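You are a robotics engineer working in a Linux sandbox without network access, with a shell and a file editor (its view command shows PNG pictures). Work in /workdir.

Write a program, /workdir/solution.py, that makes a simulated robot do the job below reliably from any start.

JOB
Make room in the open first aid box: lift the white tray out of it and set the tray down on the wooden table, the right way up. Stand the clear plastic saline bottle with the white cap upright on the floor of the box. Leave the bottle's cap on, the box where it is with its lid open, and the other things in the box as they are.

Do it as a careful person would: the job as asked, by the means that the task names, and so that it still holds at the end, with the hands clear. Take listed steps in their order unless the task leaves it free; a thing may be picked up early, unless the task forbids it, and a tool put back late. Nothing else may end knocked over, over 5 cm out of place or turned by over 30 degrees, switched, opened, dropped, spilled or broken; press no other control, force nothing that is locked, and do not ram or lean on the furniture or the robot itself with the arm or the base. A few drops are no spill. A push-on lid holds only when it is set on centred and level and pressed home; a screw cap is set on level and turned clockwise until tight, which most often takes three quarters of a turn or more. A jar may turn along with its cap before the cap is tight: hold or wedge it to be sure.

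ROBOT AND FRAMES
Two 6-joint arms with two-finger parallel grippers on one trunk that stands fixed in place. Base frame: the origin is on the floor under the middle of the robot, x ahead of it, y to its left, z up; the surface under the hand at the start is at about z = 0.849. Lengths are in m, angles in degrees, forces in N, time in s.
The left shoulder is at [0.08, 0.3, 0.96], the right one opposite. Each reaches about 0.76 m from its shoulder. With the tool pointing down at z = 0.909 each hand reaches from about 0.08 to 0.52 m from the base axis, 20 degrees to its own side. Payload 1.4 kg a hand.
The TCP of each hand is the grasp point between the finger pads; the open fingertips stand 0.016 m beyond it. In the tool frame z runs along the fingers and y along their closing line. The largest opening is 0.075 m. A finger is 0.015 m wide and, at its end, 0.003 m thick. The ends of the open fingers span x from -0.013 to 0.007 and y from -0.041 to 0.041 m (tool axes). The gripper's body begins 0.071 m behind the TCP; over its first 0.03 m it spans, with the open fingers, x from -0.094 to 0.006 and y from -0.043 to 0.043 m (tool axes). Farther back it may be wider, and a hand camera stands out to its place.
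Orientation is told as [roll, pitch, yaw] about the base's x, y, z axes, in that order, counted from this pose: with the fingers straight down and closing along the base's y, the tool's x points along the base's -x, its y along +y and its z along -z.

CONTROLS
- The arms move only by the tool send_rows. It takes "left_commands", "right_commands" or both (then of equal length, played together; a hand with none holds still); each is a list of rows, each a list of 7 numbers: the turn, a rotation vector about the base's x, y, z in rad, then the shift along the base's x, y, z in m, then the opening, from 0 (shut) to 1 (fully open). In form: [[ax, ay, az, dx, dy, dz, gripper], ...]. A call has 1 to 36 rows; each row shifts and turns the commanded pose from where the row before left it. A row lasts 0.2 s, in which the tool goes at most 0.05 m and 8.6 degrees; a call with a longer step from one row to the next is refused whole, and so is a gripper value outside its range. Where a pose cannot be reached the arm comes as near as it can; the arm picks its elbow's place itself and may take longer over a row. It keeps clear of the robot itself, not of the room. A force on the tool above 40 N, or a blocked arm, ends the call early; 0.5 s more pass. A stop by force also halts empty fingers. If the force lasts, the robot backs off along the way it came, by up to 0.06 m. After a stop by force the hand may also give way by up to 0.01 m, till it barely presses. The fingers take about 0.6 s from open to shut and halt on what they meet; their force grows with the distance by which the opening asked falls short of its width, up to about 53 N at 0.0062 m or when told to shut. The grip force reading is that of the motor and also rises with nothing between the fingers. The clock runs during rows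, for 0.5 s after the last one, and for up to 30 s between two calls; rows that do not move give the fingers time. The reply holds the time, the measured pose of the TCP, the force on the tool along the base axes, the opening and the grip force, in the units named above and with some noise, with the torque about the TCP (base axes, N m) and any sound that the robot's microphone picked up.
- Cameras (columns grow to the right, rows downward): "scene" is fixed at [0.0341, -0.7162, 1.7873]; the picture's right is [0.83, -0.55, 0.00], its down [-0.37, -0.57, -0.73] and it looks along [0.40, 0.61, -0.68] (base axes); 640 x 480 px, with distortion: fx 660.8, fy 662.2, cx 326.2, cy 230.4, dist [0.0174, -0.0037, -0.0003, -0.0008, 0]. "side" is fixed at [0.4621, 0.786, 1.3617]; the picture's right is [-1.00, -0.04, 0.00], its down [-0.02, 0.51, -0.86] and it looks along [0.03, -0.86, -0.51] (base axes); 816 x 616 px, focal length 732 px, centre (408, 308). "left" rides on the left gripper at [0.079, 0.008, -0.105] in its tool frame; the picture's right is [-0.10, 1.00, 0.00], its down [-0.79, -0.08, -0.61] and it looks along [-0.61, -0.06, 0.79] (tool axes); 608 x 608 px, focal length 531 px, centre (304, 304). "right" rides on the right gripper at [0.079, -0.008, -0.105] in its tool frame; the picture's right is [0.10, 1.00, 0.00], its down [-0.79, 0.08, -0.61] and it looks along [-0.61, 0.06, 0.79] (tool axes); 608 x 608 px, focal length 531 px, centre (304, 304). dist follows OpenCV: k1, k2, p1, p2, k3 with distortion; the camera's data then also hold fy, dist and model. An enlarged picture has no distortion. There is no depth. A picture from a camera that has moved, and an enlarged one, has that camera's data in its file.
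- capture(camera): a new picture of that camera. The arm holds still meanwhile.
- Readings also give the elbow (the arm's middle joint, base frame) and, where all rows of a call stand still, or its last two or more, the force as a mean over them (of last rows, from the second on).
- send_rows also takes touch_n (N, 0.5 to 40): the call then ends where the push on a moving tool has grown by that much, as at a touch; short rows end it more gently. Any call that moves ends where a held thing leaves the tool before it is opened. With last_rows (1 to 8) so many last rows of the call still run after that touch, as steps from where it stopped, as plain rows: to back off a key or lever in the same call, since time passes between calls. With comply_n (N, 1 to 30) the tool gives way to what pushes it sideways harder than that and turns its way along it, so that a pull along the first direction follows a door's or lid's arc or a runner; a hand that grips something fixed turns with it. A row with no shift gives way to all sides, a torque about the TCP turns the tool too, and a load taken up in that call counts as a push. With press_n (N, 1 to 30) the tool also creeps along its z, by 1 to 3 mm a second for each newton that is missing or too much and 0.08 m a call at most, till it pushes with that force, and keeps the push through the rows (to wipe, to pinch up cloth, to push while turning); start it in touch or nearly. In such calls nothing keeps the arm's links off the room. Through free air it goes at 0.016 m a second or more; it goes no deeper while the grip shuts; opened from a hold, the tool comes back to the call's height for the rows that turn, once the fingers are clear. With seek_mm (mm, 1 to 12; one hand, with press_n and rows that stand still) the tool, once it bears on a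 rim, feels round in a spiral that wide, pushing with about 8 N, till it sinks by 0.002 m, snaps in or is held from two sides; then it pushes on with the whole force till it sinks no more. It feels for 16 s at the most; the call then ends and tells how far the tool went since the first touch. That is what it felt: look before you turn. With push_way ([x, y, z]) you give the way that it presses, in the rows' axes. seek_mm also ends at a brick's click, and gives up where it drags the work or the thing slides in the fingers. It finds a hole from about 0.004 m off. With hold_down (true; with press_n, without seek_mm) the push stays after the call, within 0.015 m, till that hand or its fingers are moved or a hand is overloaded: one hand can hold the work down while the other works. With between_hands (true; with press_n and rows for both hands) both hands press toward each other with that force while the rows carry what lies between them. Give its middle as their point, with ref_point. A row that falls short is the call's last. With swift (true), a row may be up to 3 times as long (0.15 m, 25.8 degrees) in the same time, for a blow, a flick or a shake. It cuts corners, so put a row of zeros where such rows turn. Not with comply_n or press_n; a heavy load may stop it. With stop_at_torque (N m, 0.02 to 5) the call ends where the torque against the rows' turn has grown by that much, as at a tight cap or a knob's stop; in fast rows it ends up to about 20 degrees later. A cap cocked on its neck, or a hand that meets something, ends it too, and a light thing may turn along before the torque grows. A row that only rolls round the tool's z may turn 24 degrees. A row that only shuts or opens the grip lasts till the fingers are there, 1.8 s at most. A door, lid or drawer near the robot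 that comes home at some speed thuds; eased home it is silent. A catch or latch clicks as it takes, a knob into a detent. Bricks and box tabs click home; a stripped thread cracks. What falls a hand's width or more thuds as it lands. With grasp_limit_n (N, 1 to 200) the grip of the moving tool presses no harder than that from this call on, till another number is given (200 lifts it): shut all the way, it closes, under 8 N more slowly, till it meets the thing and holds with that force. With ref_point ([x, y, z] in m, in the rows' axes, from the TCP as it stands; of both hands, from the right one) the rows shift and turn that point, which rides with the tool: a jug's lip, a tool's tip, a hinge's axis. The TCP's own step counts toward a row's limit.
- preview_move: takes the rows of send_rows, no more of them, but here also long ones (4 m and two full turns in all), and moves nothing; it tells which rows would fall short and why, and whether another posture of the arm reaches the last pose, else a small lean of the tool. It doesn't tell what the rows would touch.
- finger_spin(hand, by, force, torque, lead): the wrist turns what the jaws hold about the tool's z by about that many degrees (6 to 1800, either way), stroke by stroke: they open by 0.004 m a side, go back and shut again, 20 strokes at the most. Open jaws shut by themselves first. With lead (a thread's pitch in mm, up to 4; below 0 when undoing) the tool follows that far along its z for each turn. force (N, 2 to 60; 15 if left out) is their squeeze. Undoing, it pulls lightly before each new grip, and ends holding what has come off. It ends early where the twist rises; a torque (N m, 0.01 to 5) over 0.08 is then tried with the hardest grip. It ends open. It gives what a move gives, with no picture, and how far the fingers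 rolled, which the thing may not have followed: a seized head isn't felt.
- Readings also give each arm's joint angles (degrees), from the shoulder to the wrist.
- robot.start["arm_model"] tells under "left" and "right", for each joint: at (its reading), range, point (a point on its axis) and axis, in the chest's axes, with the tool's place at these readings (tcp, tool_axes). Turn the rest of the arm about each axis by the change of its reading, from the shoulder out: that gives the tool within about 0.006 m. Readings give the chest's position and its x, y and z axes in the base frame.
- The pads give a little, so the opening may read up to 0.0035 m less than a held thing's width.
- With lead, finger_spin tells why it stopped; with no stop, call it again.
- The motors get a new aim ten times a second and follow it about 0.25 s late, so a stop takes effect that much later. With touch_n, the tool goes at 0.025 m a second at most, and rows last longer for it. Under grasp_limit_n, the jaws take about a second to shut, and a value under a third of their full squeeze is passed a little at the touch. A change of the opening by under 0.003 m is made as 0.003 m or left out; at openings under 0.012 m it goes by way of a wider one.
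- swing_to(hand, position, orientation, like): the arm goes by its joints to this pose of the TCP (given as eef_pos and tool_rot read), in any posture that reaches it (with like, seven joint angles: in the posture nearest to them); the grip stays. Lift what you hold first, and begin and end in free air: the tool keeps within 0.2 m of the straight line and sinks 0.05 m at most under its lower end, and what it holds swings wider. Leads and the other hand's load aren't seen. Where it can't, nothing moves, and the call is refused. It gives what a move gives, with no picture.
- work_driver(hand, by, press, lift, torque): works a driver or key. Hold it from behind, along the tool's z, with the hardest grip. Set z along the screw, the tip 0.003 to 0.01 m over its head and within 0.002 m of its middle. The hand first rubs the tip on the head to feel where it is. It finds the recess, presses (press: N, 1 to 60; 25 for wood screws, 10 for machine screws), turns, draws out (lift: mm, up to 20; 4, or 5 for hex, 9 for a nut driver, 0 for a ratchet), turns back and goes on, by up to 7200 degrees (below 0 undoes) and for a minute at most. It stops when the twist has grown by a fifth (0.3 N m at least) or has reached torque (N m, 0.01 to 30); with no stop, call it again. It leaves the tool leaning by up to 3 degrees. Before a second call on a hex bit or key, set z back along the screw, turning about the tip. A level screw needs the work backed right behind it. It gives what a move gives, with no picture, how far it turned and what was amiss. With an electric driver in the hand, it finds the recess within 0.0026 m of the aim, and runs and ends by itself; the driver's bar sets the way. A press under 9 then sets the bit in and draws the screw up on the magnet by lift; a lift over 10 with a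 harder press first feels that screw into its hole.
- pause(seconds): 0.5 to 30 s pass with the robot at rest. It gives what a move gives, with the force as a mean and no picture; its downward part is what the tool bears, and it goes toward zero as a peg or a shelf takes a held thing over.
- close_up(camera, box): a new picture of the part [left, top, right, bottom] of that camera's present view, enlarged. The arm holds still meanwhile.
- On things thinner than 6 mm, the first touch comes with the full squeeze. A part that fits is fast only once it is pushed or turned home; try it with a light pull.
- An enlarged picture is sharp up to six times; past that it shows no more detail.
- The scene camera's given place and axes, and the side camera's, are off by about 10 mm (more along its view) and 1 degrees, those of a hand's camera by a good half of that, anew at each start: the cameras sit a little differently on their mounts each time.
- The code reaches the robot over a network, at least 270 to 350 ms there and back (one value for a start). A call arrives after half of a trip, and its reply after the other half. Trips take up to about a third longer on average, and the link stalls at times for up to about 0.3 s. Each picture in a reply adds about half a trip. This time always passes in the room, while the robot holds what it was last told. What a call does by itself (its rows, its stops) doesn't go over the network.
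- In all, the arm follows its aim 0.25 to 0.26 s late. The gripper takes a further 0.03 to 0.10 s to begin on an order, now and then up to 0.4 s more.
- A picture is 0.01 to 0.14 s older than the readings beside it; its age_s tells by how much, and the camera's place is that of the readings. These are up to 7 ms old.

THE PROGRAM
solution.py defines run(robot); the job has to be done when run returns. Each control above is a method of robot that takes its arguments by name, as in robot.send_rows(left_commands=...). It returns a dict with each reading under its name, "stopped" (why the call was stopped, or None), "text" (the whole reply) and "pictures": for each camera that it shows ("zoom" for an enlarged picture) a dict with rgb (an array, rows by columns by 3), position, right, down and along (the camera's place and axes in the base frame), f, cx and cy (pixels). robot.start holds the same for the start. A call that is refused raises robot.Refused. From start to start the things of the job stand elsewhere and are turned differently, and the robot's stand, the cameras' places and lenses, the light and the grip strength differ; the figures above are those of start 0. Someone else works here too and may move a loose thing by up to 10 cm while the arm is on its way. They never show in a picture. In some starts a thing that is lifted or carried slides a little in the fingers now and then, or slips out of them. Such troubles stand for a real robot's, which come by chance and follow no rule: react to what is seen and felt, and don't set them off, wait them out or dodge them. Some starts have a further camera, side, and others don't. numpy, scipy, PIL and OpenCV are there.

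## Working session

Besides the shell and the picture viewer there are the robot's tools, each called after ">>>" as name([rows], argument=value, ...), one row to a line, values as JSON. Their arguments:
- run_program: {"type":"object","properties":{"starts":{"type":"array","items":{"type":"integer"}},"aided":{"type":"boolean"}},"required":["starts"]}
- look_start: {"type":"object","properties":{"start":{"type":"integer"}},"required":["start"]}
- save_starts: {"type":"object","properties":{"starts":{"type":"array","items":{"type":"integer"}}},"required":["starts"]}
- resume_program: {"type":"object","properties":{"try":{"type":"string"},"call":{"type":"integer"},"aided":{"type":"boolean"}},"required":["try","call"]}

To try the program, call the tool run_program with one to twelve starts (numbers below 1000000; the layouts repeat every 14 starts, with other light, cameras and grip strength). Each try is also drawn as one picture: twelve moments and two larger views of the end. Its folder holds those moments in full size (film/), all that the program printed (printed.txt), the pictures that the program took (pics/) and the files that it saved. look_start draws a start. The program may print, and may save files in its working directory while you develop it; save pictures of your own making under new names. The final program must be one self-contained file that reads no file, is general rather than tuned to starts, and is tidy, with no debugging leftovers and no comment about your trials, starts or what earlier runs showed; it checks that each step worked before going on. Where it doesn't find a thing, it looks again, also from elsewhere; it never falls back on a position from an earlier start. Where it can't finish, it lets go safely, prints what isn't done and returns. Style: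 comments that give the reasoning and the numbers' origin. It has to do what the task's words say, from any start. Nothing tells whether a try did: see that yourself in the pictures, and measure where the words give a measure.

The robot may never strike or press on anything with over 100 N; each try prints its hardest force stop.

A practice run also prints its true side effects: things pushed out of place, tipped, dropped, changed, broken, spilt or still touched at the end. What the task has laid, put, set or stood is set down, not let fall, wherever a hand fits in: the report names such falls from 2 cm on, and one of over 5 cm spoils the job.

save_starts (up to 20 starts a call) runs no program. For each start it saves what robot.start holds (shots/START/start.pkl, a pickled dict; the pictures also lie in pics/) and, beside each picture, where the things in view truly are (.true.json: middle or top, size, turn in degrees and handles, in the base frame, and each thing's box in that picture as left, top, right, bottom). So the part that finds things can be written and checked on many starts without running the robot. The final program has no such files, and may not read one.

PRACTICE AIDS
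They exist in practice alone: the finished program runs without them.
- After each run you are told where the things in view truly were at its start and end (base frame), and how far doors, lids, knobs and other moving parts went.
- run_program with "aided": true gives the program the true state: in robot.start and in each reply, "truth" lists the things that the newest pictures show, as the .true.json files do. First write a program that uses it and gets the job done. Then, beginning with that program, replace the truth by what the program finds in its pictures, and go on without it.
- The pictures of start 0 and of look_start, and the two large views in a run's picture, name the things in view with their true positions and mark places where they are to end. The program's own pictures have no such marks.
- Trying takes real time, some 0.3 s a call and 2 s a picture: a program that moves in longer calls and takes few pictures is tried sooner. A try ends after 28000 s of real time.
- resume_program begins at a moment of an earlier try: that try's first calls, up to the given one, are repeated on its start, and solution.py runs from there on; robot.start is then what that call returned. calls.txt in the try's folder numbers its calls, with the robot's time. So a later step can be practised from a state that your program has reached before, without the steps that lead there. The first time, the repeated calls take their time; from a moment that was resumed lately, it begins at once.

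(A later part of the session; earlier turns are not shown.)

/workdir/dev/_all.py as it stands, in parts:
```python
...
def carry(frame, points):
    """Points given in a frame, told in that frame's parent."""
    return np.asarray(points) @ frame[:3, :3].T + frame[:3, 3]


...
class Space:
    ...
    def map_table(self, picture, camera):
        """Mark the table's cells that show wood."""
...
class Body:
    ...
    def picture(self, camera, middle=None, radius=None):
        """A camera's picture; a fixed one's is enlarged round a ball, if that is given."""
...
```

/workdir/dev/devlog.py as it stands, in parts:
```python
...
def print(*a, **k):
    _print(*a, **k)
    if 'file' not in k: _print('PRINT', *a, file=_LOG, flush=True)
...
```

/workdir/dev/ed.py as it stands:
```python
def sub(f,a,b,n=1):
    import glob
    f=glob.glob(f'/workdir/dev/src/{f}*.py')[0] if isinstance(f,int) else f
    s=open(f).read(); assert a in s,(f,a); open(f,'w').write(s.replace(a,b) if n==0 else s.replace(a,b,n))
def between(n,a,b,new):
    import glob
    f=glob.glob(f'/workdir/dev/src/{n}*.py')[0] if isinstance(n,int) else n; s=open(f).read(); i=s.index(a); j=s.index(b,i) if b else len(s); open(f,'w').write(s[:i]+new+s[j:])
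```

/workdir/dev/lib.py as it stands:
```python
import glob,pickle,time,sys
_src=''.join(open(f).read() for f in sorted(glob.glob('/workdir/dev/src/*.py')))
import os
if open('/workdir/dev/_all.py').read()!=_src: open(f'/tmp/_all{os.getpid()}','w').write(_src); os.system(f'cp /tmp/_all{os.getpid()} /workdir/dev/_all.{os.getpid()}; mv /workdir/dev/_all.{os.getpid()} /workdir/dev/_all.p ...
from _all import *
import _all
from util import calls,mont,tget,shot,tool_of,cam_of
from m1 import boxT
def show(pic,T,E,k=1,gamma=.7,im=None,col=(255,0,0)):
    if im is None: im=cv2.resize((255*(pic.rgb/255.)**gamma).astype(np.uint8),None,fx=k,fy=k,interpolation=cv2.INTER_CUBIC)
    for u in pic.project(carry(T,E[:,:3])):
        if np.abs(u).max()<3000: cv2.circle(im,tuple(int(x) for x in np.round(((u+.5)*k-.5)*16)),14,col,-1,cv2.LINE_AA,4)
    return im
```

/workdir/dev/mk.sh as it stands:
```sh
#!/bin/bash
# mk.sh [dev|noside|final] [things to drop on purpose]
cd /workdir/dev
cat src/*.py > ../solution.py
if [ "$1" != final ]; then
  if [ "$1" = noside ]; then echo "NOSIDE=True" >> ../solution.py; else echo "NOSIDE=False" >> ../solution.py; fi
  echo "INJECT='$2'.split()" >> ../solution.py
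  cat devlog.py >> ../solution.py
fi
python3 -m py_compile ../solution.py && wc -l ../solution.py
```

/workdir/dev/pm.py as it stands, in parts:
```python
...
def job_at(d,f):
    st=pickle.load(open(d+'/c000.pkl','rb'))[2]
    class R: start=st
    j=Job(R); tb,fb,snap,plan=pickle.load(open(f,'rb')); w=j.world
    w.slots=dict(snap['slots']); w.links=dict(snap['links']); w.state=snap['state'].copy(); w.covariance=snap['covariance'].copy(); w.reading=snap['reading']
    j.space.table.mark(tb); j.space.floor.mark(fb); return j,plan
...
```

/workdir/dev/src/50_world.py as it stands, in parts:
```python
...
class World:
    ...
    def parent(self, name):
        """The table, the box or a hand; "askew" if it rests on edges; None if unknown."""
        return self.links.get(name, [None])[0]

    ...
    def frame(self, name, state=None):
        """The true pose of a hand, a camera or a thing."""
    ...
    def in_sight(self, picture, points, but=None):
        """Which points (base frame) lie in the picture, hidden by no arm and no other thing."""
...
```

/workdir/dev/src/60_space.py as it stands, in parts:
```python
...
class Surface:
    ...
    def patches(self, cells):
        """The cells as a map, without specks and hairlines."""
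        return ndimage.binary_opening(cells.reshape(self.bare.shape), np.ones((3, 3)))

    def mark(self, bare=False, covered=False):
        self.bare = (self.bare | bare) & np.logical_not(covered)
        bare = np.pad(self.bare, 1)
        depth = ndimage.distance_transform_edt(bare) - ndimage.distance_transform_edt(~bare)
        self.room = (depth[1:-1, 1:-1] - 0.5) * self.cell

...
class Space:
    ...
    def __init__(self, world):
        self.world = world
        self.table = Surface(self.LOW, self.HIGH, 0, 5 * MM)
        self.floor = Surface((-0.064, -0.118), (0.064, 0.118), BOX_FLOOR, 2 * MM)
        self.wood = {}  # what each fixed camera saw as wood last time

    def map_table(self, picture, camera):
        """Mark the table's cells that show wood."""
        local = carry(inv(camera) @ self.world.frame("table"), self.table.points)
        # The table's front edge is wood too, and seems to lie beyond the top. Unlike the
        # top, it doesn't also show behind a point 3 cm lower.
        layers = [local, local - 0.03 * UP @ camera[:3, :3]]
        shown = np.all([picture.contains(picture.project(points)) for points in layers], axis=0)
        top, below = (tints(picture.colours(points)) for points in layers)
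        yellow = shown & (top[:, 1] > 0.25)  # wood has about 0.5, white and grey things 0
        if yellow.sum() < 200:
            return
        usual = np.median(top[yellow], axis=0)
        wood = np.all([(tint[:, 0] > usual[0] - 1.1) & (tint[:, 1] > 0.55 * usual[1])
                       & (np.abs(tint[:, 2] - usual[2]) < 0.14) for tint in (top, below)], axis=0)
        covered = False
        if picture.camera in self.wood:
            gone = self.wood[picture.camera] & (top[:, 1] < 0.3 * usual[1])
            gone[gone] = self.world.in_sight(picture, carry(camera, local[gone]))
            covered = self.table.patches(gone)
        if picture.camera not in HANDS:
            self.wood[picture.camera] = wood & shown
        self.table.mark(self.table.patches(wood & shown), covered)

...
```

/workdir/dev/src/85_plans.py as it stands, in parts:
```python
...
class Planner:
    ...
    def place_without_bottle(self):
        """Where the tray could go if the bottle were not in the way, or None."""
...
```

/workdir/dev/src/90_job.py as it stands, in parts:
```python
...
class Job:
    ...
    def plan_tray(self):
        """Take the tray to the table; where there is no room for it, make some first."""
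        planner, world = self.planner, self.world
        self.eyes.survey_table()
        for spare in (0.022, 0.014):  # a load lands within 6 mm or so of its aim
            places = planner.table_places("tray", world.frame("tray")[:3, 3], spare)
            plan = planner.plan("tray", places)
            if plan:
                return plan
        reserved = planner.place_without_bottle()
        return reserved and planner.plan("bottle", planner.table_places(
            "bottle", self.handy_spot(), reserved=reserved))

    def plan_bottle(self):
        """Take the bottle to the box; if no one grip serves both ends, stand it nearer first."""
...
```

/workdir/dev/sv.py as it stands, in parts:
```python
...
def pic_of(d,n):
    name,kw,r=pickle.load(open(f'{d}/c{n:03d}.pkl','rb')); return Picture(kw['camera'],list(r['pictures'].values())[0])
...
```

```bash
cd /workdir/dev && export OMP_NUM_THREADS=1 OPENBLAS_NUM_THREADS=1; sed -n 125,140p ../runs/013_start50/log.txt | cut -c1-200; cat sv.py | head -40; python3 pm.py 013_start50 013_start46
```

```text
   sight#29 scene tray@left +0.27 q=0.52 rel [ 0.1 -0.1 -0.2 -3.   2.8 -0.2] now [417.4 -74.5 897.4] yaw -9.8 tilt 0.3 tcp [-13.5 -62.1  23.8] lean 37
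   sight#30 side tray@left +0.23 q=0.57 rel [-0.   0.1 -0.1  0.9 -3.4 -3.5] now [418.8 -76.2 892.9] yaw -10.1 tilt 0.4 tcp [-13.5 -62.   23.8] lean 37
[54] close_up picture_of<look scene
   sight#31 scene box@table +0.24 q=0.59 rel [-0.  -0.   0.   0.2 -0.2 -0.4] now [535.  140.3 838.2] yaw -5.3 tilt 0.2
[55] close_up picture_of<look side
   sight#32 side box@table +0.25 q=0.60 rel [-0.  -0.  -0.   0.1  1.6 -0.3] now [535.2 140.1 838.1] yaw -5.3 tilt 0.2
[56] close_up picture_of<look scene
   sight#33 scene bottle@table +0.15 q=0.55 rel [-0. -0. -0.  0.  0. -0.] now [ 442.6 -218.   838.1] yaw -0.5 tilt 0.0
[57] close_up picture_of<look side
   sight#34 side bottle@table +0.29 q=0.53 rel [-0.   0.  -0.  -0.1 -0.2  0. ] now [ 442.5 -218.1  838.1] yaw -0.5 tilt 0.0
[58] capture glance_at_table<check_place scene
[59] capture glance_at_table<check_place side
PRINT Trouble: the place for the tray is taken.
[60] send_rows rise left n=15 t=151.4 F=[3.5, -6.0, 3.4] gap=0.0019 gf=22.2 
     miss [ 0.3  0.5  0.1  0.  -0.3 -5.3] q [ 59.  44.  35.  63. 120.  40.] trim [ 0.2 -0.2 -0.1  0.5  0.3  3.2] at [ 395.4 -136.1 1052.3]
[61] capture picture_of<see_load left
# sv.py run ids... : draw sights (before = blue, after = red)
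from lib import *
def load(d):
    d=glob.glob(f'/workdir/runs/{d}')[0]; return d,pickle.load(open(d+'/sights.pkl','rb')),pickle.load(open(d+'/c000.pkl','rb'))[2]
def world_at(st,snap):
    w=World(st); w.slots=dict(snap['slots']); w.links=dict(snap['links']); w.state=snap['state'].copy(); w.covariance=snap['covariance'].copy(); w.reading=snap['reading']; return w
def pic_of(d,n):
    name,kw,r=pickle.load(open(f'{d}/c{n:03d}.pkl','rb')); return Picture(kw['camera'],list(r['pictures'].values())[0])
if __name__=='__main__':
    d,S,st=load(sys.argv[1]); ims=[]
    for i in sys.argv[2:]:
        if i[0]=='c': ims.append(pic_of(d,int(i[1:])).rgb); continue
        n,cam,name,r,b,a,q=S[int(i)]; pic=pic_of(d,n); im=None
        for snap,col in ((b,(0,80,255)),(a,(255,0,0))):
            w=world_at(st,snap); F=inv(w.frame(cam+' camera'))@w.frame(name); E=SHAPES[name].edges(inv(F)[:3,3]); E=E[w.in_sight(pic,carry(w.frame(name),E[:,:3]),name)]
            im=show(pic,F,E,im=im,col=col,gamma=.9)
        cv2.putText(im,f'{i} {cam} {name} {r} {q or 0:.2f}',(5,20),0,.6,(0,255,0),2); ims.append(im)
    mont(ims,min(3,len(ims)) if len(ims)!=4 else 2,'a')
```

View /workdir/tmp/a.png

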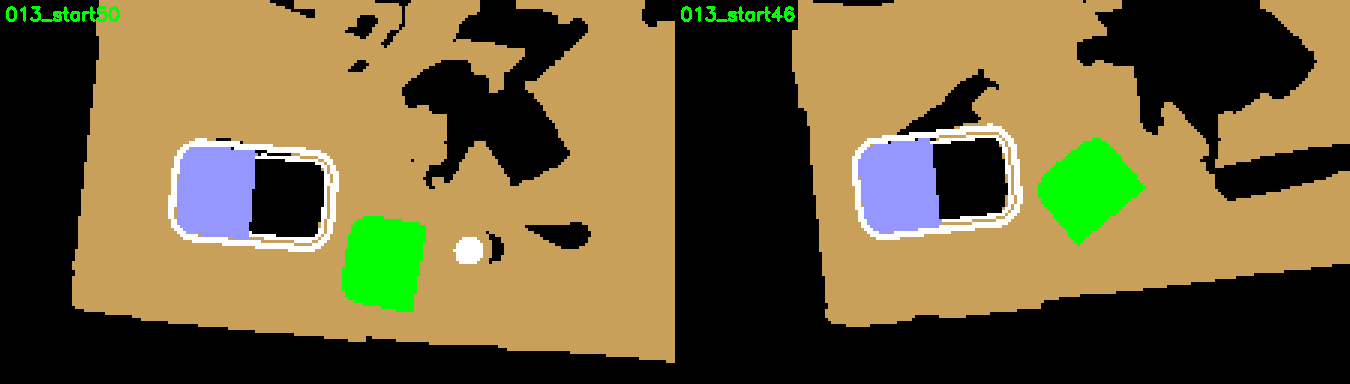

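```bash
cd /workdir/dev && export OMP_NUM_THREADS=1 OPENBLAS_NUM_THREADS=1; grep -n "glance" ../runs/013_start50/log.txt | cut -c1-100; python3 sv.py 013_start50 c58 c59
```

```text
86:[34] capture glance_at_table<survey_table scene
87:[35] capture glance_at_table<survey_table side
135:[58] capture glance_at_table<check_place scene
136:[59] capture glance_at_table<check_place side
164:[73] capture glance_at_table<check_place scene
165:[74] capture glance_at_table<check_place side
237:[100] capture glance_at_table<plan_bottle scene
238:[101] capture glance_at_table<plan_bottle side
```

View /workdir/tmp/a.png

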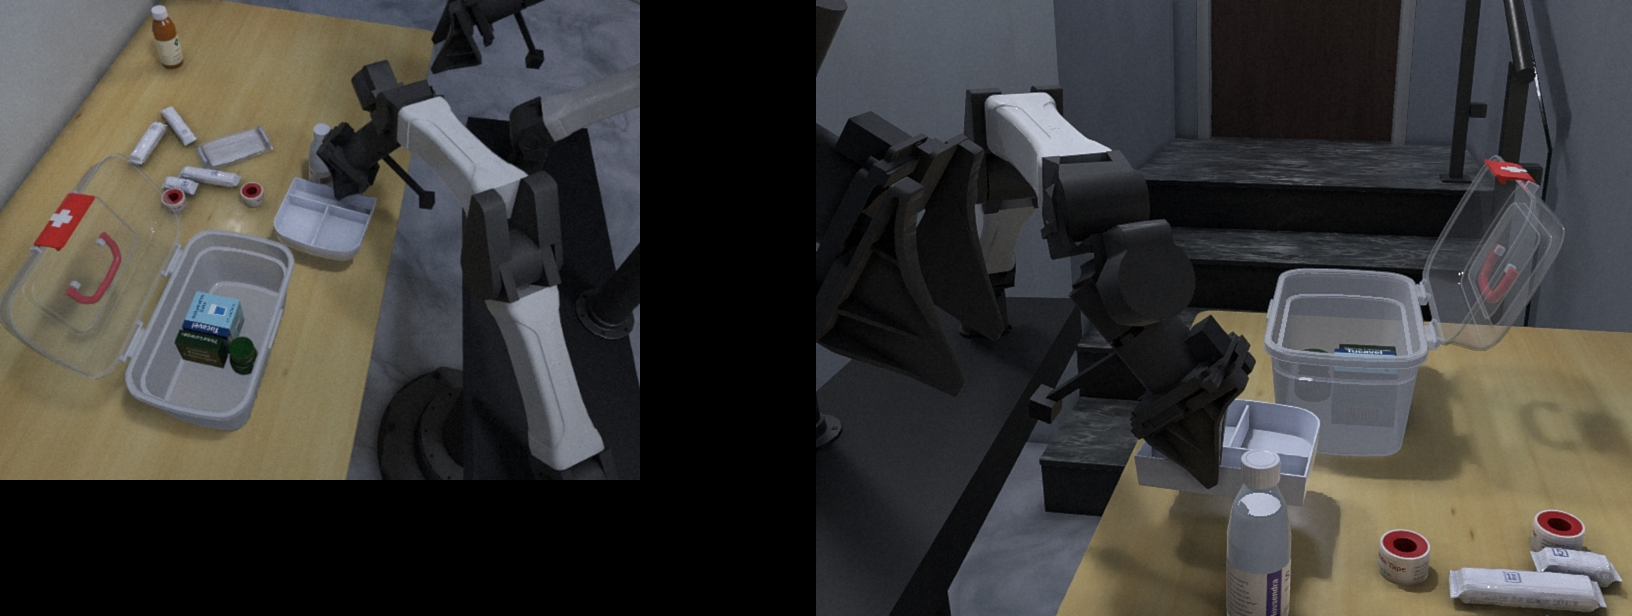

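```bash
cd /workdir/dev && cp -r src src_v4 && cat > /tmp/e.py <<'EOF'
import sys; sys.path.insert(0,'/workdir/dev')
from ed import *
sub(60,'''        self.wood = {}  # what each fixed camera saw as wood last time
''','''        self.wood = False  # the cells that the scene camera saw as wood last time
''')
between(60,'''        if picture.camera in self.wood:''','''        self.table.mark(self.table.patches(wood & shown), covered)''','''        if picture.camera == "scene":  # from the lower side camera, the varnish mirrors things
            gone = self.wood & (top[:, 1] < 0.3 * usual[1])
            gone[gone] = self.world.in_sight(picture, carry(camera, local[gone]))
            covered, self.wood = self.table.patches(gone), wood & shown
''')
EOF
python3 /tmp/e.py && sed -n 50,75p src/60_space.py && ./mk.sh dev
```

```text
        self.floor = Surface((-0.064, -0.118), (0.064, 0.118), BOX_FLOOR, 2 * MM)
        self.wood = False  # the cells that the scene camera saw as wood last time

    def map_table(self, picture, camera):
        """Mark the table's cells that show wood."""
        local = carry(inv(camera) @ self.world.frame("table"), self.table.points)
        # The table's front edge is wood too, and seems to lie beyond the top. Unlike the
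        # top, it doesn't also show behind a point 3 cm lower.
        layers = [local, local - 0.03 * UP @ camera[:3, :3]]
        shown = np.all([picture.contains(picture.project(points)) for points in layers], axis=0)
        top, below = (tints(picture.colours(points)) for points in layers)
        yellow = shown & (top[:, 1] > 0.25)  # wood has about 0.5, white and grey things 0
        if yellow.sum() < 200:
            return
        usual = np.median(top[yellow], axis=0)
        wood = np.all([(tint[:, 0] > usual[0] - 1.1) & (tint[:, 1] > 0.55 * usual[1])
                       & (np.abs(tint[:, 2] - usual[2]) < 0.14) for tint in (top, below)], axis=0)
        covered = False
        if picture.camera == "scene":  # from the lower side camera, the varnish mirrors things
            gone = self.wood & (top[:, 1] < 0.3 * usual[1])
            gone[gone] = self.world.in_sight(picture, carry(camera, local[gone]))
            covered, self.wood = self.table.patches(gone), wood & shown
        self.table.mark(self.table.patches(wood & shown), covered)

    def map_under(self, name):
        """What stands on the table stands on a bare part, and counts by its own shape."""
2054 ../solution.py
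```

```bash
cd /workdir/dev && export OMP_NUM_THREADS=1 OPENBLAS_NUM_THREADS=1 && cat > /tmp/e.py <<'EOF'
import sys; sys.path.insert(0,'/workdir/dev')
from ed import *
sub(90,'''        reserved = planner.place_without_bottle()
''','''        if world.parent("tray") == "table":
            print("The tray has fallen onto the table, and can't be taken up to be set down.")
            self.eyes.fallen.discard("tray")
            return self.plan_bottle()
        reserved = planner.place_without_bottle()
''')
EOF
python3 /tmp/e.py && ./mk.sh dev && cat lib.py | head -30 && cat > /tmp/t.py <<'EOF'
import sys; sys.path.insert(0,'/workdir/dev')
from pm import *
d='/workdir/runs/013_start50'
j,plan=job_at(d,sorted(glob.glob(d+'/plan*tray.pkl'))[0])
for n in (34,35,34):
    p=pic_of(d,n); j.space.map_table(p,j.world.frame(p.camera+' camera')); print(j.space.table.bare.sum())
EOF
python3 /tmp/t.py
```

```text
2058 ../solution.py
import glob,pickle,time,sys
_src=''.join(open(f).read() for f in sorted(glob.glob('/workdir/dev/src/*.py')))
import os
if open('/workdir/dev/_all.py').read()!=_src: open(f'/tmp/_all{os.getpid()}','w').write(_src); os.system(f'cp /tmp/_all{os.getpid()} /workdir/dev/_all.{os.getpid()}; mv /workdir/dev/_all.{os.getpid()} /workdir/dev/_all.py')
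from _all import *
import _all
from util import calls,mont,tget,shot,tool_of,cam_of
from m1 import boxT
def show(pic,T,E,k=1,gamma=.7,im=None,col=(255,0,0)):
    if im is None: im=cv2.resize((255*(pic.rgb/255.)**gamma).astype(np.uint8),None,fx=k,fy=k,interpolation=cv2.INTER_CUBIC)
    for u in pic.project(carry(T,E[:,:3])):
        if np.abs(u).max()<3000: cv2.circle(im,tuple(int(x) for x in np.round(((u+.5)*k-.5)*16)),14,col,-1,cv2.LINE_AA,4)
    return im
18642
18642
18642
```

>>> run_program(starts=[7,12,13,20], aided=true)

```text
start 7: the program ran to its end; ended at 294 s after 139 calls; force stops 0; side effects: none; picture: runs/014_start7/film.png
truly, at the start (base frame, m): white tray middle [0.533, 0.134, 0.956], turned -96.0 degrees; wooden table top [0.636, -0.234, 0.848], turned -96.0 degrees; clear saline bottle middle [0.395, -0.231, 0.917], turned -64.0 degrees; white tape cover middle [0.554, -0.206, 0.862], turned -76.0 degrees; tape spool middle [0.554, -0.206, 0.862], turned -76.0 degrees; gauze packet middle [0.618, -0.331, 0.853]; bandage roll middle [0.645, -0.241, 0.86]; clear saline bottle cap middle [0.395, -0.231, 0.981], turned -64.0 degrees; short bandage roll middle [0.693, -0.213, 0.861]; white tape cover middle [0.693, -0.172, 0.862], turned -146.0 degrees; tape spool middle [0.693, -0.172, 0.862], turned -146.0 degrees; green balm jar middle [0.495, 0.088, 0.876], turned -76.0 degrees; balm jar lid middle [0.495, 0.088, 0.898], turned -76.0 degrees; bandage roll middle [0.746, -0.372, 0.86]; dark green carton middle [0.557, 0.088, 0.882], turned -95.0 degrees; first aid box middle [0.53, 0.069, 0.911], turned -96.0 degrees
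truly, at the end (base frame, m): white tray middle [0.448, 0.31, 0.864], turned -109.0 degrees; wooden table top [0.636, -0.234, 0.848], turned -96.0 degrees; clear saline bottle middle [0.533, 0.141, 0.92], turned -24.0 degrees; clear saline bottle cap middle [0.533, 0.141, 0.984], turned -24.0 degrees; balm jar lid middle [0.495, 0.088, 0.898], turned -76.0 degrees; white tape cover middle [0.554, -0.206, 0.862], turned -76.0 degrees; tape spool middle [0.554, -0.206, 0.862], turned -76.0 degrees; green balm jar middle [0.495, 0.088, 0.876], turned -76.0 degrees; first aid box middle [0.53, 0.069, 0.911], turned -96.0 degrees; dark green carton middle [0.557, 0.088, 0.882], turned -95.0 degrees; gauze packet middle [0.618, -0.331, 0.853]; light blue carton middle [0.549, 0.045, 0.884], turned -95.0 degrees
truly, parts that move: red latch turns from 0 (shut) to 80 (open) degrees: -20 at the start, -20 to -20 on the way, -20 at the end; first aid box lid turns from 0 (shut) to 115 (open) degrees: 115 at the start, 115 to 115 on the way, 115 at the end; red carrying handle turns from 0 (shut) to 90 (open) degrees: 0 at the start, 0 to 0.1 on the way, 0.1 at the end
touch 0.006 6.0 [3.8 1.6 0.6] 0.9
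touch 0.006 4.6 [ 1.5 -2.6 -1. ] 0.5
Done: the tray is on the table and the bottle stands in the box.
calls 140 real 332s cpu 55s

start 12: the program ran to its end; ended at 306 s after 142 calls; force stops 0; side effects: none; picture: runs/014_start12/film.png
truly, at the start (base frame, m): white tray middle [0.502, 0.095, 0.948], turned -96.0 degrees; wooden table top [0.715, -0.252, 0.84], turned -96.0 degrees; clear saline bottle middle [0.435, -0.258, 0.909], turned 173.0 degrees; clear saline bottle cap middle [0.435, -0.258, 0.973], turned 173.0 degrees; balm jar lid middle [0.464, 0.048, 0.89], turned -76.0 degrees; green balm jar middle [0.464, 0.048, 0.868], turned -76.0 degrees; dark green carton middle [0.526, 0.049, 0.874], turned -95.0 degrees; first aid box middle [0.499, 0.03, 0.903], turned -96.0 degrees; light blue carton middle [0.518, 0.005, 0.876], turned -95.0 degrees; white tape cover middle [0.632, -0.224, 0.854], turned -76.0 degrees; tape spool middle [0.632, -0.224, 0.854], turned -76.0 degrees; red carrying handle middle [0.652, 0.014, 1.005], turned to 0.0 degrees (shut 0.0, open 90.0); gauze packet middle [0.697, -0.349, 0.845]; first aid box lid middle [0.651, 0.015, 1.033], turned to 115.0 degrees (shut 0.0, open 115.0); bandage roll middle [0.723, -0.259, 0.853]
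truly, at the end (base frame, m): white tray middle [0.644, 0.272, 0.856], turned -120.0 degrees; wooden table top [0.715, -0.252, 0.84], turned -96.0 degrees; clear saline bottle middle [0.5, 0.103, 0.912], turned -171.0 degrees; first aid box top [0.496, 0.03, 0.843], turned -96.0 degrees; clear saline bottle cap middle [0.5, 0.103, 0.976], turned -171.0 degrees; balm jar lid middle [0.464, 0.048, 0.89], turned -76.0 degrees; green balm jar middle [0.464, 0.048, 0.868], turned -76.0 degrees; first aid box middle [0.499, 0.03, 0.903], turned -96.0 degrees; dark green carton middle [0.526, 0.049, 0.874], turned -95.0 degrees; light blue carton middle [0.518, 0.006, 0.876], turned -95.0 degrees
truly, parts that move: red carrying handle turns from 0 (shut) to 90 (open) degrees: 0 at the start, 0 to 0.1 on the way, 0.1 at the end; first aid box lid turns from 0 (shut) to 115 (open) degrees: 115 at the start, 115 to 115 on the way, 115 at the end; red latch turns from 0 (shut) to 80 (open) degrees: -20 at the start, -20 to -20 on the way, -20 at the end
touch 0.006 6.9 [1.7 1.9 0.8] 0.6
touch 0.006 5.1 [ 4.4  2.1 -1.3] 0.9
Done: the tray is on the table and the bottle stands in the box.
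calls 143 real 322s cpu 53s

start 13: the program ran to its end; ended at 340 s after 148 calls; force stops 0; side effects: none; picture: runs/014_start13/film.png
truly, at the start (base frame, m): white tray middle [0.574, 0.209, 0.96], turned -95.0 degrees; wooden table top [0.672, -0.258, 0.852], turned -95.0 degrees; clear saline bottle middle [0.359, -0.054, 0.921], turned -29.0 degrees; green balm jar middle [0.536, 0.163, 0.88], turned -75.0 degrees; white tape cover middle [0.589, -0.231, 0.866], turned -75.0 degrees; tape spool middle [0.589, -0.231, 0.866], turned -75.0 degrees; first aid box middle [0.571, 0.145, 0.915], turned -95.0 degrees; dark green carton middle [0.598, 0.164, 0.886], turned -94.0 degrees; light blue carton middle [0.59, 0.12, 0.888], turned -94.0 degrees; gauze packet middle [0.654, -0.355, 0.857]; clear saline bottle cap middle [0.359, -0.054, 0.985], turned -29.0 degrees; bandage roll middle [0.68, -0.265, 0.864]; short bandage roll middle [0.728, -0.237, 0.865]; white tape cover middle [0.727, -0.195, 0.866], turned -145.0 degrees; tape spool middle [0.727, -0.195, 0.866], turned -145.0 degrees; red carrying handle middle [0.724, 0.13, 1.017], turned to 0.0 degrees (shut 0.0, open 90.0)
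truly, at the end (base frame, m): white tray middle [0.521, -0.106, 0.868], turned -151.0 degrees; wooden table top [0.672, -0.258, 0.852], turned -95.0 degrees; clear saline bottle middle [0.567, 0.217, 0.924], turned 11.0 degrees; first aid box top [0.568, 0.145, 0.855], turned -96.0 degrees; clear saline bottle cap middle [0.567, 0.217, 0.988], turned 11.0 degrees; balm jar lid middle [0.536, 0.163, 0.902], turned -76.0 degrees; green balm jar middle [0.536, 0.163, 0.88], turned -76.0 degrees; first aid box middle [0.572, 0.145, 0.915], turned -96.0 degrees; white tape cover middle [0.589, -0.231, 0.866], turned -75.0 degrees; tape spool middle [0.589, -0.231, 0.866], turned -75.0 degrees; dark green carton middle [0.598, 0.164, 0.886], turned -95.0 degrees; light blue carton middle [0.59, 0.12, 0.888], turned -95.0 degrees
truly, parts that move: red carrying handle turns from 0 (shut) to 90 (open) degrees: 0 at the start, 0 to 0.1 on the way, 0.1 at the end; first aid box lid turns from 0 (shut) to 115 (open) degrees: 115 at the start, 115 to 115 on the way, 115 at the end; red latch turns from 0 (shut) to 80 (open) degrees: -20 at the start, -20 to -20 on the way, -20 at the end
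touch 0.006 7.6 [ 1.4 -0.4  2.4] 0.4
touch 0.006 5.4 [ 1.4 -0.4 -0.6] 0.5
Done: the tray is on the table and the bottle stands in the box.
calls 149 real 338s cpu 51s

start 20: the program ran to its end; ended at 292 s after 138 calls; force stops 0; side effects: none; picture: runs/014_start20/film.png
truly, at the start (base frame, m): white tray middle [0.608, 0.163, 0.956], turned -90.0 degrees; wooden table top [0.7, -0.161, 0.849], turned -90.0 degrees; clear saline bottle middle [0.462, -0.062, 0.918], turned -35.0 degrees; first aid box top [0.608, 0.098, 0.852], turned -90.0 degrees; green balm jar middle [0.575, 0.112, 0.877], turned -70.0 degrees; balm jar lid middle [0.575, 0.112, 0.899], turned -70.0 degrees; clear saline bottle cap middle [0.462, -0.062, 0.982], turned -35.0 degrees; white tape cover middle [0.615, -0.142, 0.863], turned -70.0 degrees; tape spool middle [0.615, -0.142, 0.862], turned -70.0 degrees; first aid box middle [0.611, 0.098, 0.912], turned -90.0 degrees; gauze packet middle [0.692, -0.259, 0.854]; dark green carton middle [0.636, 0.119, 0.883], turned -89.0 degrees; light blue carton middle [0.633, 0.075, 0.885], turned -89.0 degrees; bandage roll middle [0.709, -0.167, 0.861]; short bandage roll middle [0.755, -0.134, 0.862]; white tape cover middle [0.75, -0.093, 0.863], turned -140.0 degrees
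truly, at the end (base frame, m): white tray middle [0.548, 0.343, 0.864], turned -100.0 degrees; wooden table top [0.7, -0.161, 0.849], turned -90.0 degrees; clear saline bottle middle [0.606, 0.168, 0.921], turned -6.0 degrees; first aid box top [0.609, 0.098, 0.852], turned -90.0 degrees; clear saline bottle cap middle [0.606, 0.168, 0.985], turned -6.0 degrees; balm jar lid middle [0.575, 0.113, 0.899], turned -70.0 degrees; green balm jar middle [0.575, 0.113, 0.877], turned -70.0 degrees
truly, parts that move: first aid box lid turns from 0 (shut) to 115 (open) degrees: 115 at the start, 115 to 115 on the way, 115 at the end; red carrying handle turns from 0 (shut) to 90 (open) degrees: 0 at the start, 0 to 0.1 on the way, 0.1 at the end; red latch turns from 0 (shut) to 80 (open) degrees: -20 at the start, -20 to -20 on the way, -20 at the end
touch 0.006 6.3 [ 2.6 -0.   0.3] 0.9
touch 0.006 4.6 [-10.8  -9.9  -1.4] 6.0
Done: the tray is on the table and the bottle stands in the box.
calls 139 real 319s cpu 56s
```

```bash
cd /workdir/runs/014_start20 && n=$(grep -n "PLAN bottle" log.txt | head -1 | cut -d: -f1); tail -n +$n log.txt | grep -v "close_up\|capture\|box@table\|tray@table" | cut -c1-210 | tail -62
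```

```text
[90] send_rows travel left n=19 t=214.4 F=[-2.3, 1.9, -0.5] gap=0.0534 gf=0.0 
     miss [-0.2  0.6 -0.1 -0.3  0.5 -1.4] q [42. 19. 88. 13. 89.  0.] trim [-0.1 -0.1  0.2 -0.2  0.9 -0.3] at [ 460.4  -66.2 1036.7]
   sight#50 left bottle@table +0.11 q=0.49 rel [-0.4 -0.4 -0.2  1.9 -2.8  3.4] now [460.6 -67.2 849.4] yaw 0.2 tilt 0.1
[92] send_rows straight left n=3 t=216.9 F=[-2.1, 1.9, -0.8] gap=0.0534 gf=0.0 
     miss [-0.1  0.1  0.2 -0.1 -0.6 -1.3] q [43. 19. 88. 13. 90.  0.] trim [-0.  -0.2  0.1 -0.2  1.3  0.6] at [ 460.4  -67.6 1037.2]
[93] send_rows straight left n=6 t=219.0 F=[0.0, -0.8, 3.0] gap=0.0534 gf=0.1 
     miss [-0.2 -0.2  0.1 -0.8  0.3  0.2] q [43. 19. 95.  6. 90.  0.] trim [ 0.1 -0.1  0.1  0.4  1.1  0.4] at [ 459.6  -66.7 1008.7]
   sight#51 left bottle@table +0.14 q=0.59 rel [ 0.   0.   0.  -0.1  0.2 -0.4] now [460.7 -67.3 849.4] yaw 0.2 tilt 0.1
[95] send_rows straight left n=6 t=222.1 F=[0.4, -0.1, 1.6] gap=0.0534 gf=0.0 
     miss [-0.2 -0.2  0.1 -0.6 -0.1  0.5] q [43. 21. 99. -0. 90.  0.] trim [0.3 0.1 0.  0.8 1.1 0.1] at [459.9 -67.1 979. ]
   sight#52 left bottle@table +0.20 q=0.59 rel [-0.  -0.   0.   0.4 -0.3  0.2] now [460.8 -67.4 849.2] yaw 0.2 tilt 0.1
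[97] send_rows fingers<pick<_pick left n=4 t=226.4 F=[0.7, -0.7, 0.5] gap=0.0276 gf=19.6 
[98] send_rows straight left n=14 t=230.2 F=[0.3, 0.4, -5.0] gap=0.0276 gf=19.4 
     miss [ 0.4  0.2 -0.1  0.7 -0.5 -2.6] q [43. 19. 88. 13. 90. -0.] trim [-0.  -0.1  0.1  0.3  1.5  1.9] at [ 459.9  -66.7 1033.3]
   sight#53 left bottle@left +0.15 q=0.61 rel [-0.3 -0.4  0.   1.4 -0.9  0.6] now [462.1 -68.1 907.2] yaw 0.1 tilt 0.3 tcp [ -1.6   1.3 126.1] lean 59
   sight#54 scene bottle@left +0.20 q=0.49 rel [ 0.3  0.5 -0.1 -1.7  0.6 -0.4] now [460.5 -67.5 906.7] yaw 0.1 tilt 0.4 tcp [ -1.6   1.3 126.2] lean 60
   sight#55 side bottle@left +0.18 q=0.48 rel [ 0.  -0.   0.1  0.2  1.  -1.6] now [460.6 -66.5 905.2] yaw 0.2 tilt 0.4 tcp [ -1.5   1.1 126.5] lean 59
   route [-10. -12.] [0. 0.] 0.2s
[102] send_rows travel left n=24 t=239.3 F=[-6.1, 1.3, -6.1] gap=0.0276 gf=19.0 
     miss [ 0.2 -0.3 -0.1 -1.  -0.2  4.2] q [14. 26. 57. 37. 90. -0.] trim [-0.2  0.1  0.2  1.   1.7 -1. ] at [ 599.8  164.5 1127.7]
   sight#56 left bottle@left +0.09 q=0.47 rel [-0.  -0.  -0.   0.1 -0.   0.1] now [ 602.3  164.4 1001.3] yaw 28.6 tilt 0.3 tcp [ -1.6   1.1 126.3] lean 59
   sight#57 scene bottle@left +0.12 q=0.38 rel [-0.1  0.2 -0.1 -0.9 -0.3 -0.6] now [ 601.5  163.7 1000.8] yaw 28.6 tilt 0.2 tcp [ -1.6   1.  126.3] lean 59
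   sight#58 side bottle@left +0.11 q=0.37 rel [-0.1 -0.  -0.1 -1.2 -0.8  0.9] now [ 600.7  162.7 1002.2] yaw 28.4 tilt 0.3 tcp [ -1.5   1.  126.3] lean 59
[110] send_rows straight left n=3 t=248.3 F=[0.2, -0.8, 1.0] gap=0.0276 gf=19.3 
     miss [-0.1 -0.3 -0.1 -0.1 -0.   3.3] q [14. 26. 57. 37. 90. -0.] trim [-0.1  0.3  0.3  1.1  1.7 -3.3] at [ 600.7  164.8 1127. ]
[111] send_rows straight left n=13 t=251.7 F=[5.3, -0.7, 0.2] gap=0.0276 gf=19.3 
     miss [ 0.2  0.6  0.3  1.   0.8 -6.5] q [14. 23. 77. 21. 90. -0.] trim [-0.2 -0.1  0.1  0.4  1.2  1.2] at [ 601.8  165.6 1057.2]
   sight#62 left bottle@left +0.10 q=0.46 rel [ 0.  -0.  -0.   0.2 -0.   0.1] now [602.2 165.4 930.9] yaw 29.0 tilt 0.6 tcp [ -1.6   1.  126.3] lean 59
   sight#63 scene bottle@left +0.09 q=0.33 rel [ 0.   0.1 -0.2 -0.8 -0.2 -0.8] now [601.6 164.8 930.2] yaw 28.8 tilt 0.8 tcp [ -1.6   1.  126.3] lean 59
   sight#64 side bottle@left +0.10 q=0.37 rel [ 0.   0.  -0.  -0.1 -0.  -0. ] now [601.5 164.8 930.2] yaw 28.7 tilt 0.8 tcp [ -1.6   1.  126.3] lean 59
[115] send_rows straight left n=3 t=256.1 F=[0.3, 0.3, -3.8] gap=0.0276 gf=19.1 
     miss [ 0.3  0.8  0.2  0.4  0.2 -7.5] q [14. 23. 77. 21. 90.  0.] trim [-0.4 -0.7 -0.   0.1  1.   6.5] at [ 601.1  165.  1056.2]
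[116] send_rows straight left n=3 t=257.7 F=[3.4, -0.7, -1.6] gap=0.0276 gf=19.8 
     miss [-0.1 -0.3  0.   0.9 -0.5  0.9] q [14. 23. 77. 21. 90.  0.] trim [-0.4 -0.5 -0.  -0.5  1.4  5.8] at [ 601.5  164.4 1064.6]
[117] send_rows straight left n=10 t=260.6 F=[0.0, -0.5, -2.0] gap=0.0276 gf=19.7 
     miss [-0.2 -0.3 -0.  -0.3  1.1  3.2] q [14. 22. 87. 11. 90.  0.] trim [-0.2 -0.3 -0.  -0.3  0.6  3.6] at [ 600.4  166.  1021.9]
   sight#65 left bottle@left +0.12 q=0.53 rel [ 0.  -0.  -0.   0.1 -0.   0. ] now [603.  164.9 895.6] yaw 28.7 tilt 0.5 tcp [ -1.6   1.  126.2] lean 59
   sight#66 scene bottle@left +0.13 q=0.39 rel [ 0.   0.1 -0.  -0.4 -0.1 -0.4] now [602.6 164.6 895.3] yaw 28.7 tilt 0.5 tcp [ -1.6   1.  126.3] lean 59
   sight#67 side bottle@left +0.10 q=0.40 rel [-0.  -0.  -0.  -0.2 -0.1  0.1] now [602.6 164.5 895.3] yaw 28.6 tilt 0.5 tcp [ -1.6   1.  126.2] lean 59
[121] send_rows straight left n=8 t=266.1 F=[0.5, 0.2, 0.5] gap=0.0276 gf=19.2 
     miss [ 0.  -0.3  0.2 -0.7  0.4  3.5] q [14. 23. 92.  5. 90.  0.] trim [-0.3 -0.1 -0.1  0.2  0.4  1.2] at [599.9 165.3 994.1]
   sight#68 scene bottle@left +0.13 q=0.39 rel [ 0.2 -0.3  0.1  1.8  1.2  0.9] now [603.4 166.6 868.7] yaw 29.0 tilt 0.5 tcp [ -1.6   1.  126.2] lean 59
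[125] send_rows straight left n=3 t=270.0 F=[-1.5, 0.6, -0.1] gap=0.0276 gf=19.5 
     miss [-0.  -0.1 -0.2  0.3  0.3  0.4] q [14. 24. 92.  5. 90. -0.] trim [-0.3 -0.  -0.  -0.   0.1  0.9] at [601.  165.2 990.9]
[126] send_rows straight left n=12 t=273.4 F=[-1.9, 0.2, 2.4] gap=0.0276 gf=19.3 
     miss [-0.3 -0.5 -0.1  0.8 -1.8  4.6] q [14. 24. 94.  1. 90.  0.] trim [-0.3 -0.  -0.  -0.   0.1  0.9] at [601.5 163.1 977.1]
   sight#69 scene bottle@left +0.08 q=0.31 rel [ -2.9   5.2   0.6 -11.3  -6.8  -0. ] now [597.9 150.4 850.9] yaw 28.9 tilt 6.2 tcp [ -1.7   1.3 126.9] lean 61
   adopt...
   sight#70 scene bottle@left +0.10 q=0.35 rel [-1.3  1.5 -1.3 -3.3 -2.8  1.9] now [596.7 147.3 852.4] yaw 27.4 tilt 7.9 tcp [ -1.9   1.  125.8] lean 61
   sight#71 scene bottle@left +0.09 q=0.34 rel [ -4.5   5.1  -4.4 -12.7  -9.7   1. ] now [596.6 147.1 853.3] yaw 23.9 tilt 7.3 tcp [ -0.8   2.1 124.9] lean 61
   adopt ['left', 'scene', 'side'] bottle False [0.35, 0.34, 0.31, 0.29, 0.25, 0.25] 1.3s False
PRINT touch 0.006 4.6 [-10.8  -9.9  -1.4] 6.0
[130] send_rows fingers<let_go<put_down<step left n=4 t=278.5 F=[-2.5, 1.3, 1.8] gap=0.0456 gf=0.1 
[131] send_rows rise left n=10 t=281.4 F=[-1.0, 0.3, -2.1] gap=0.0456 gf=0.0 
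     miss [-0.1 -0.1  0.1 -0.  -0.9 -0.5] q [14. 22. 77. 21. 90.  0.] trim [-0.2  0.1 -0.1  0.   0.8  1.3] at [ 601.1  162.4 1066.8]
   route [0. 0.] [0. 0.] 0.1s
[132] send_rows travel left n=16 t=285.6 F=[0.8, -1.0, 1.0] gap=0.0456 gf=0.1 
     miss [-0.2 -0.5  0.2 -1.1 -1.   2.5] q [  1. -50. 120.  55.  91.   1.] trim [-0.1  0.4 -0.2  0.7  1.5 -0.5] at [ 258.   299.  1098.4]
   sight#75 scene bottle@box +0.22 q=0.43 rel [-0.   0.  -0.   9.2  7.   0.2] now [602.7 160.8 852.3] yaw 28.9 tilt 0.3
   sight#76 side bottle@box +0.17 q=0.52 rel [-0.   0.  -0.   0.9  0.6 -0.3] now [603.2 161.8 851.9] yaw 28.9 tilt 0.3
PRINT Done: the tray is on the table and the bottle stands in the box.
PRINT calls 139 real 319s cpu 56s
```

```bash
cd /workdir/dev && export OMP_NUM_THREADS=1 OPENBLAS_NUM_THREADS=1; python3 sv.py 014_start20 68 69 75 c127 c129
```

```text
(no output)
```

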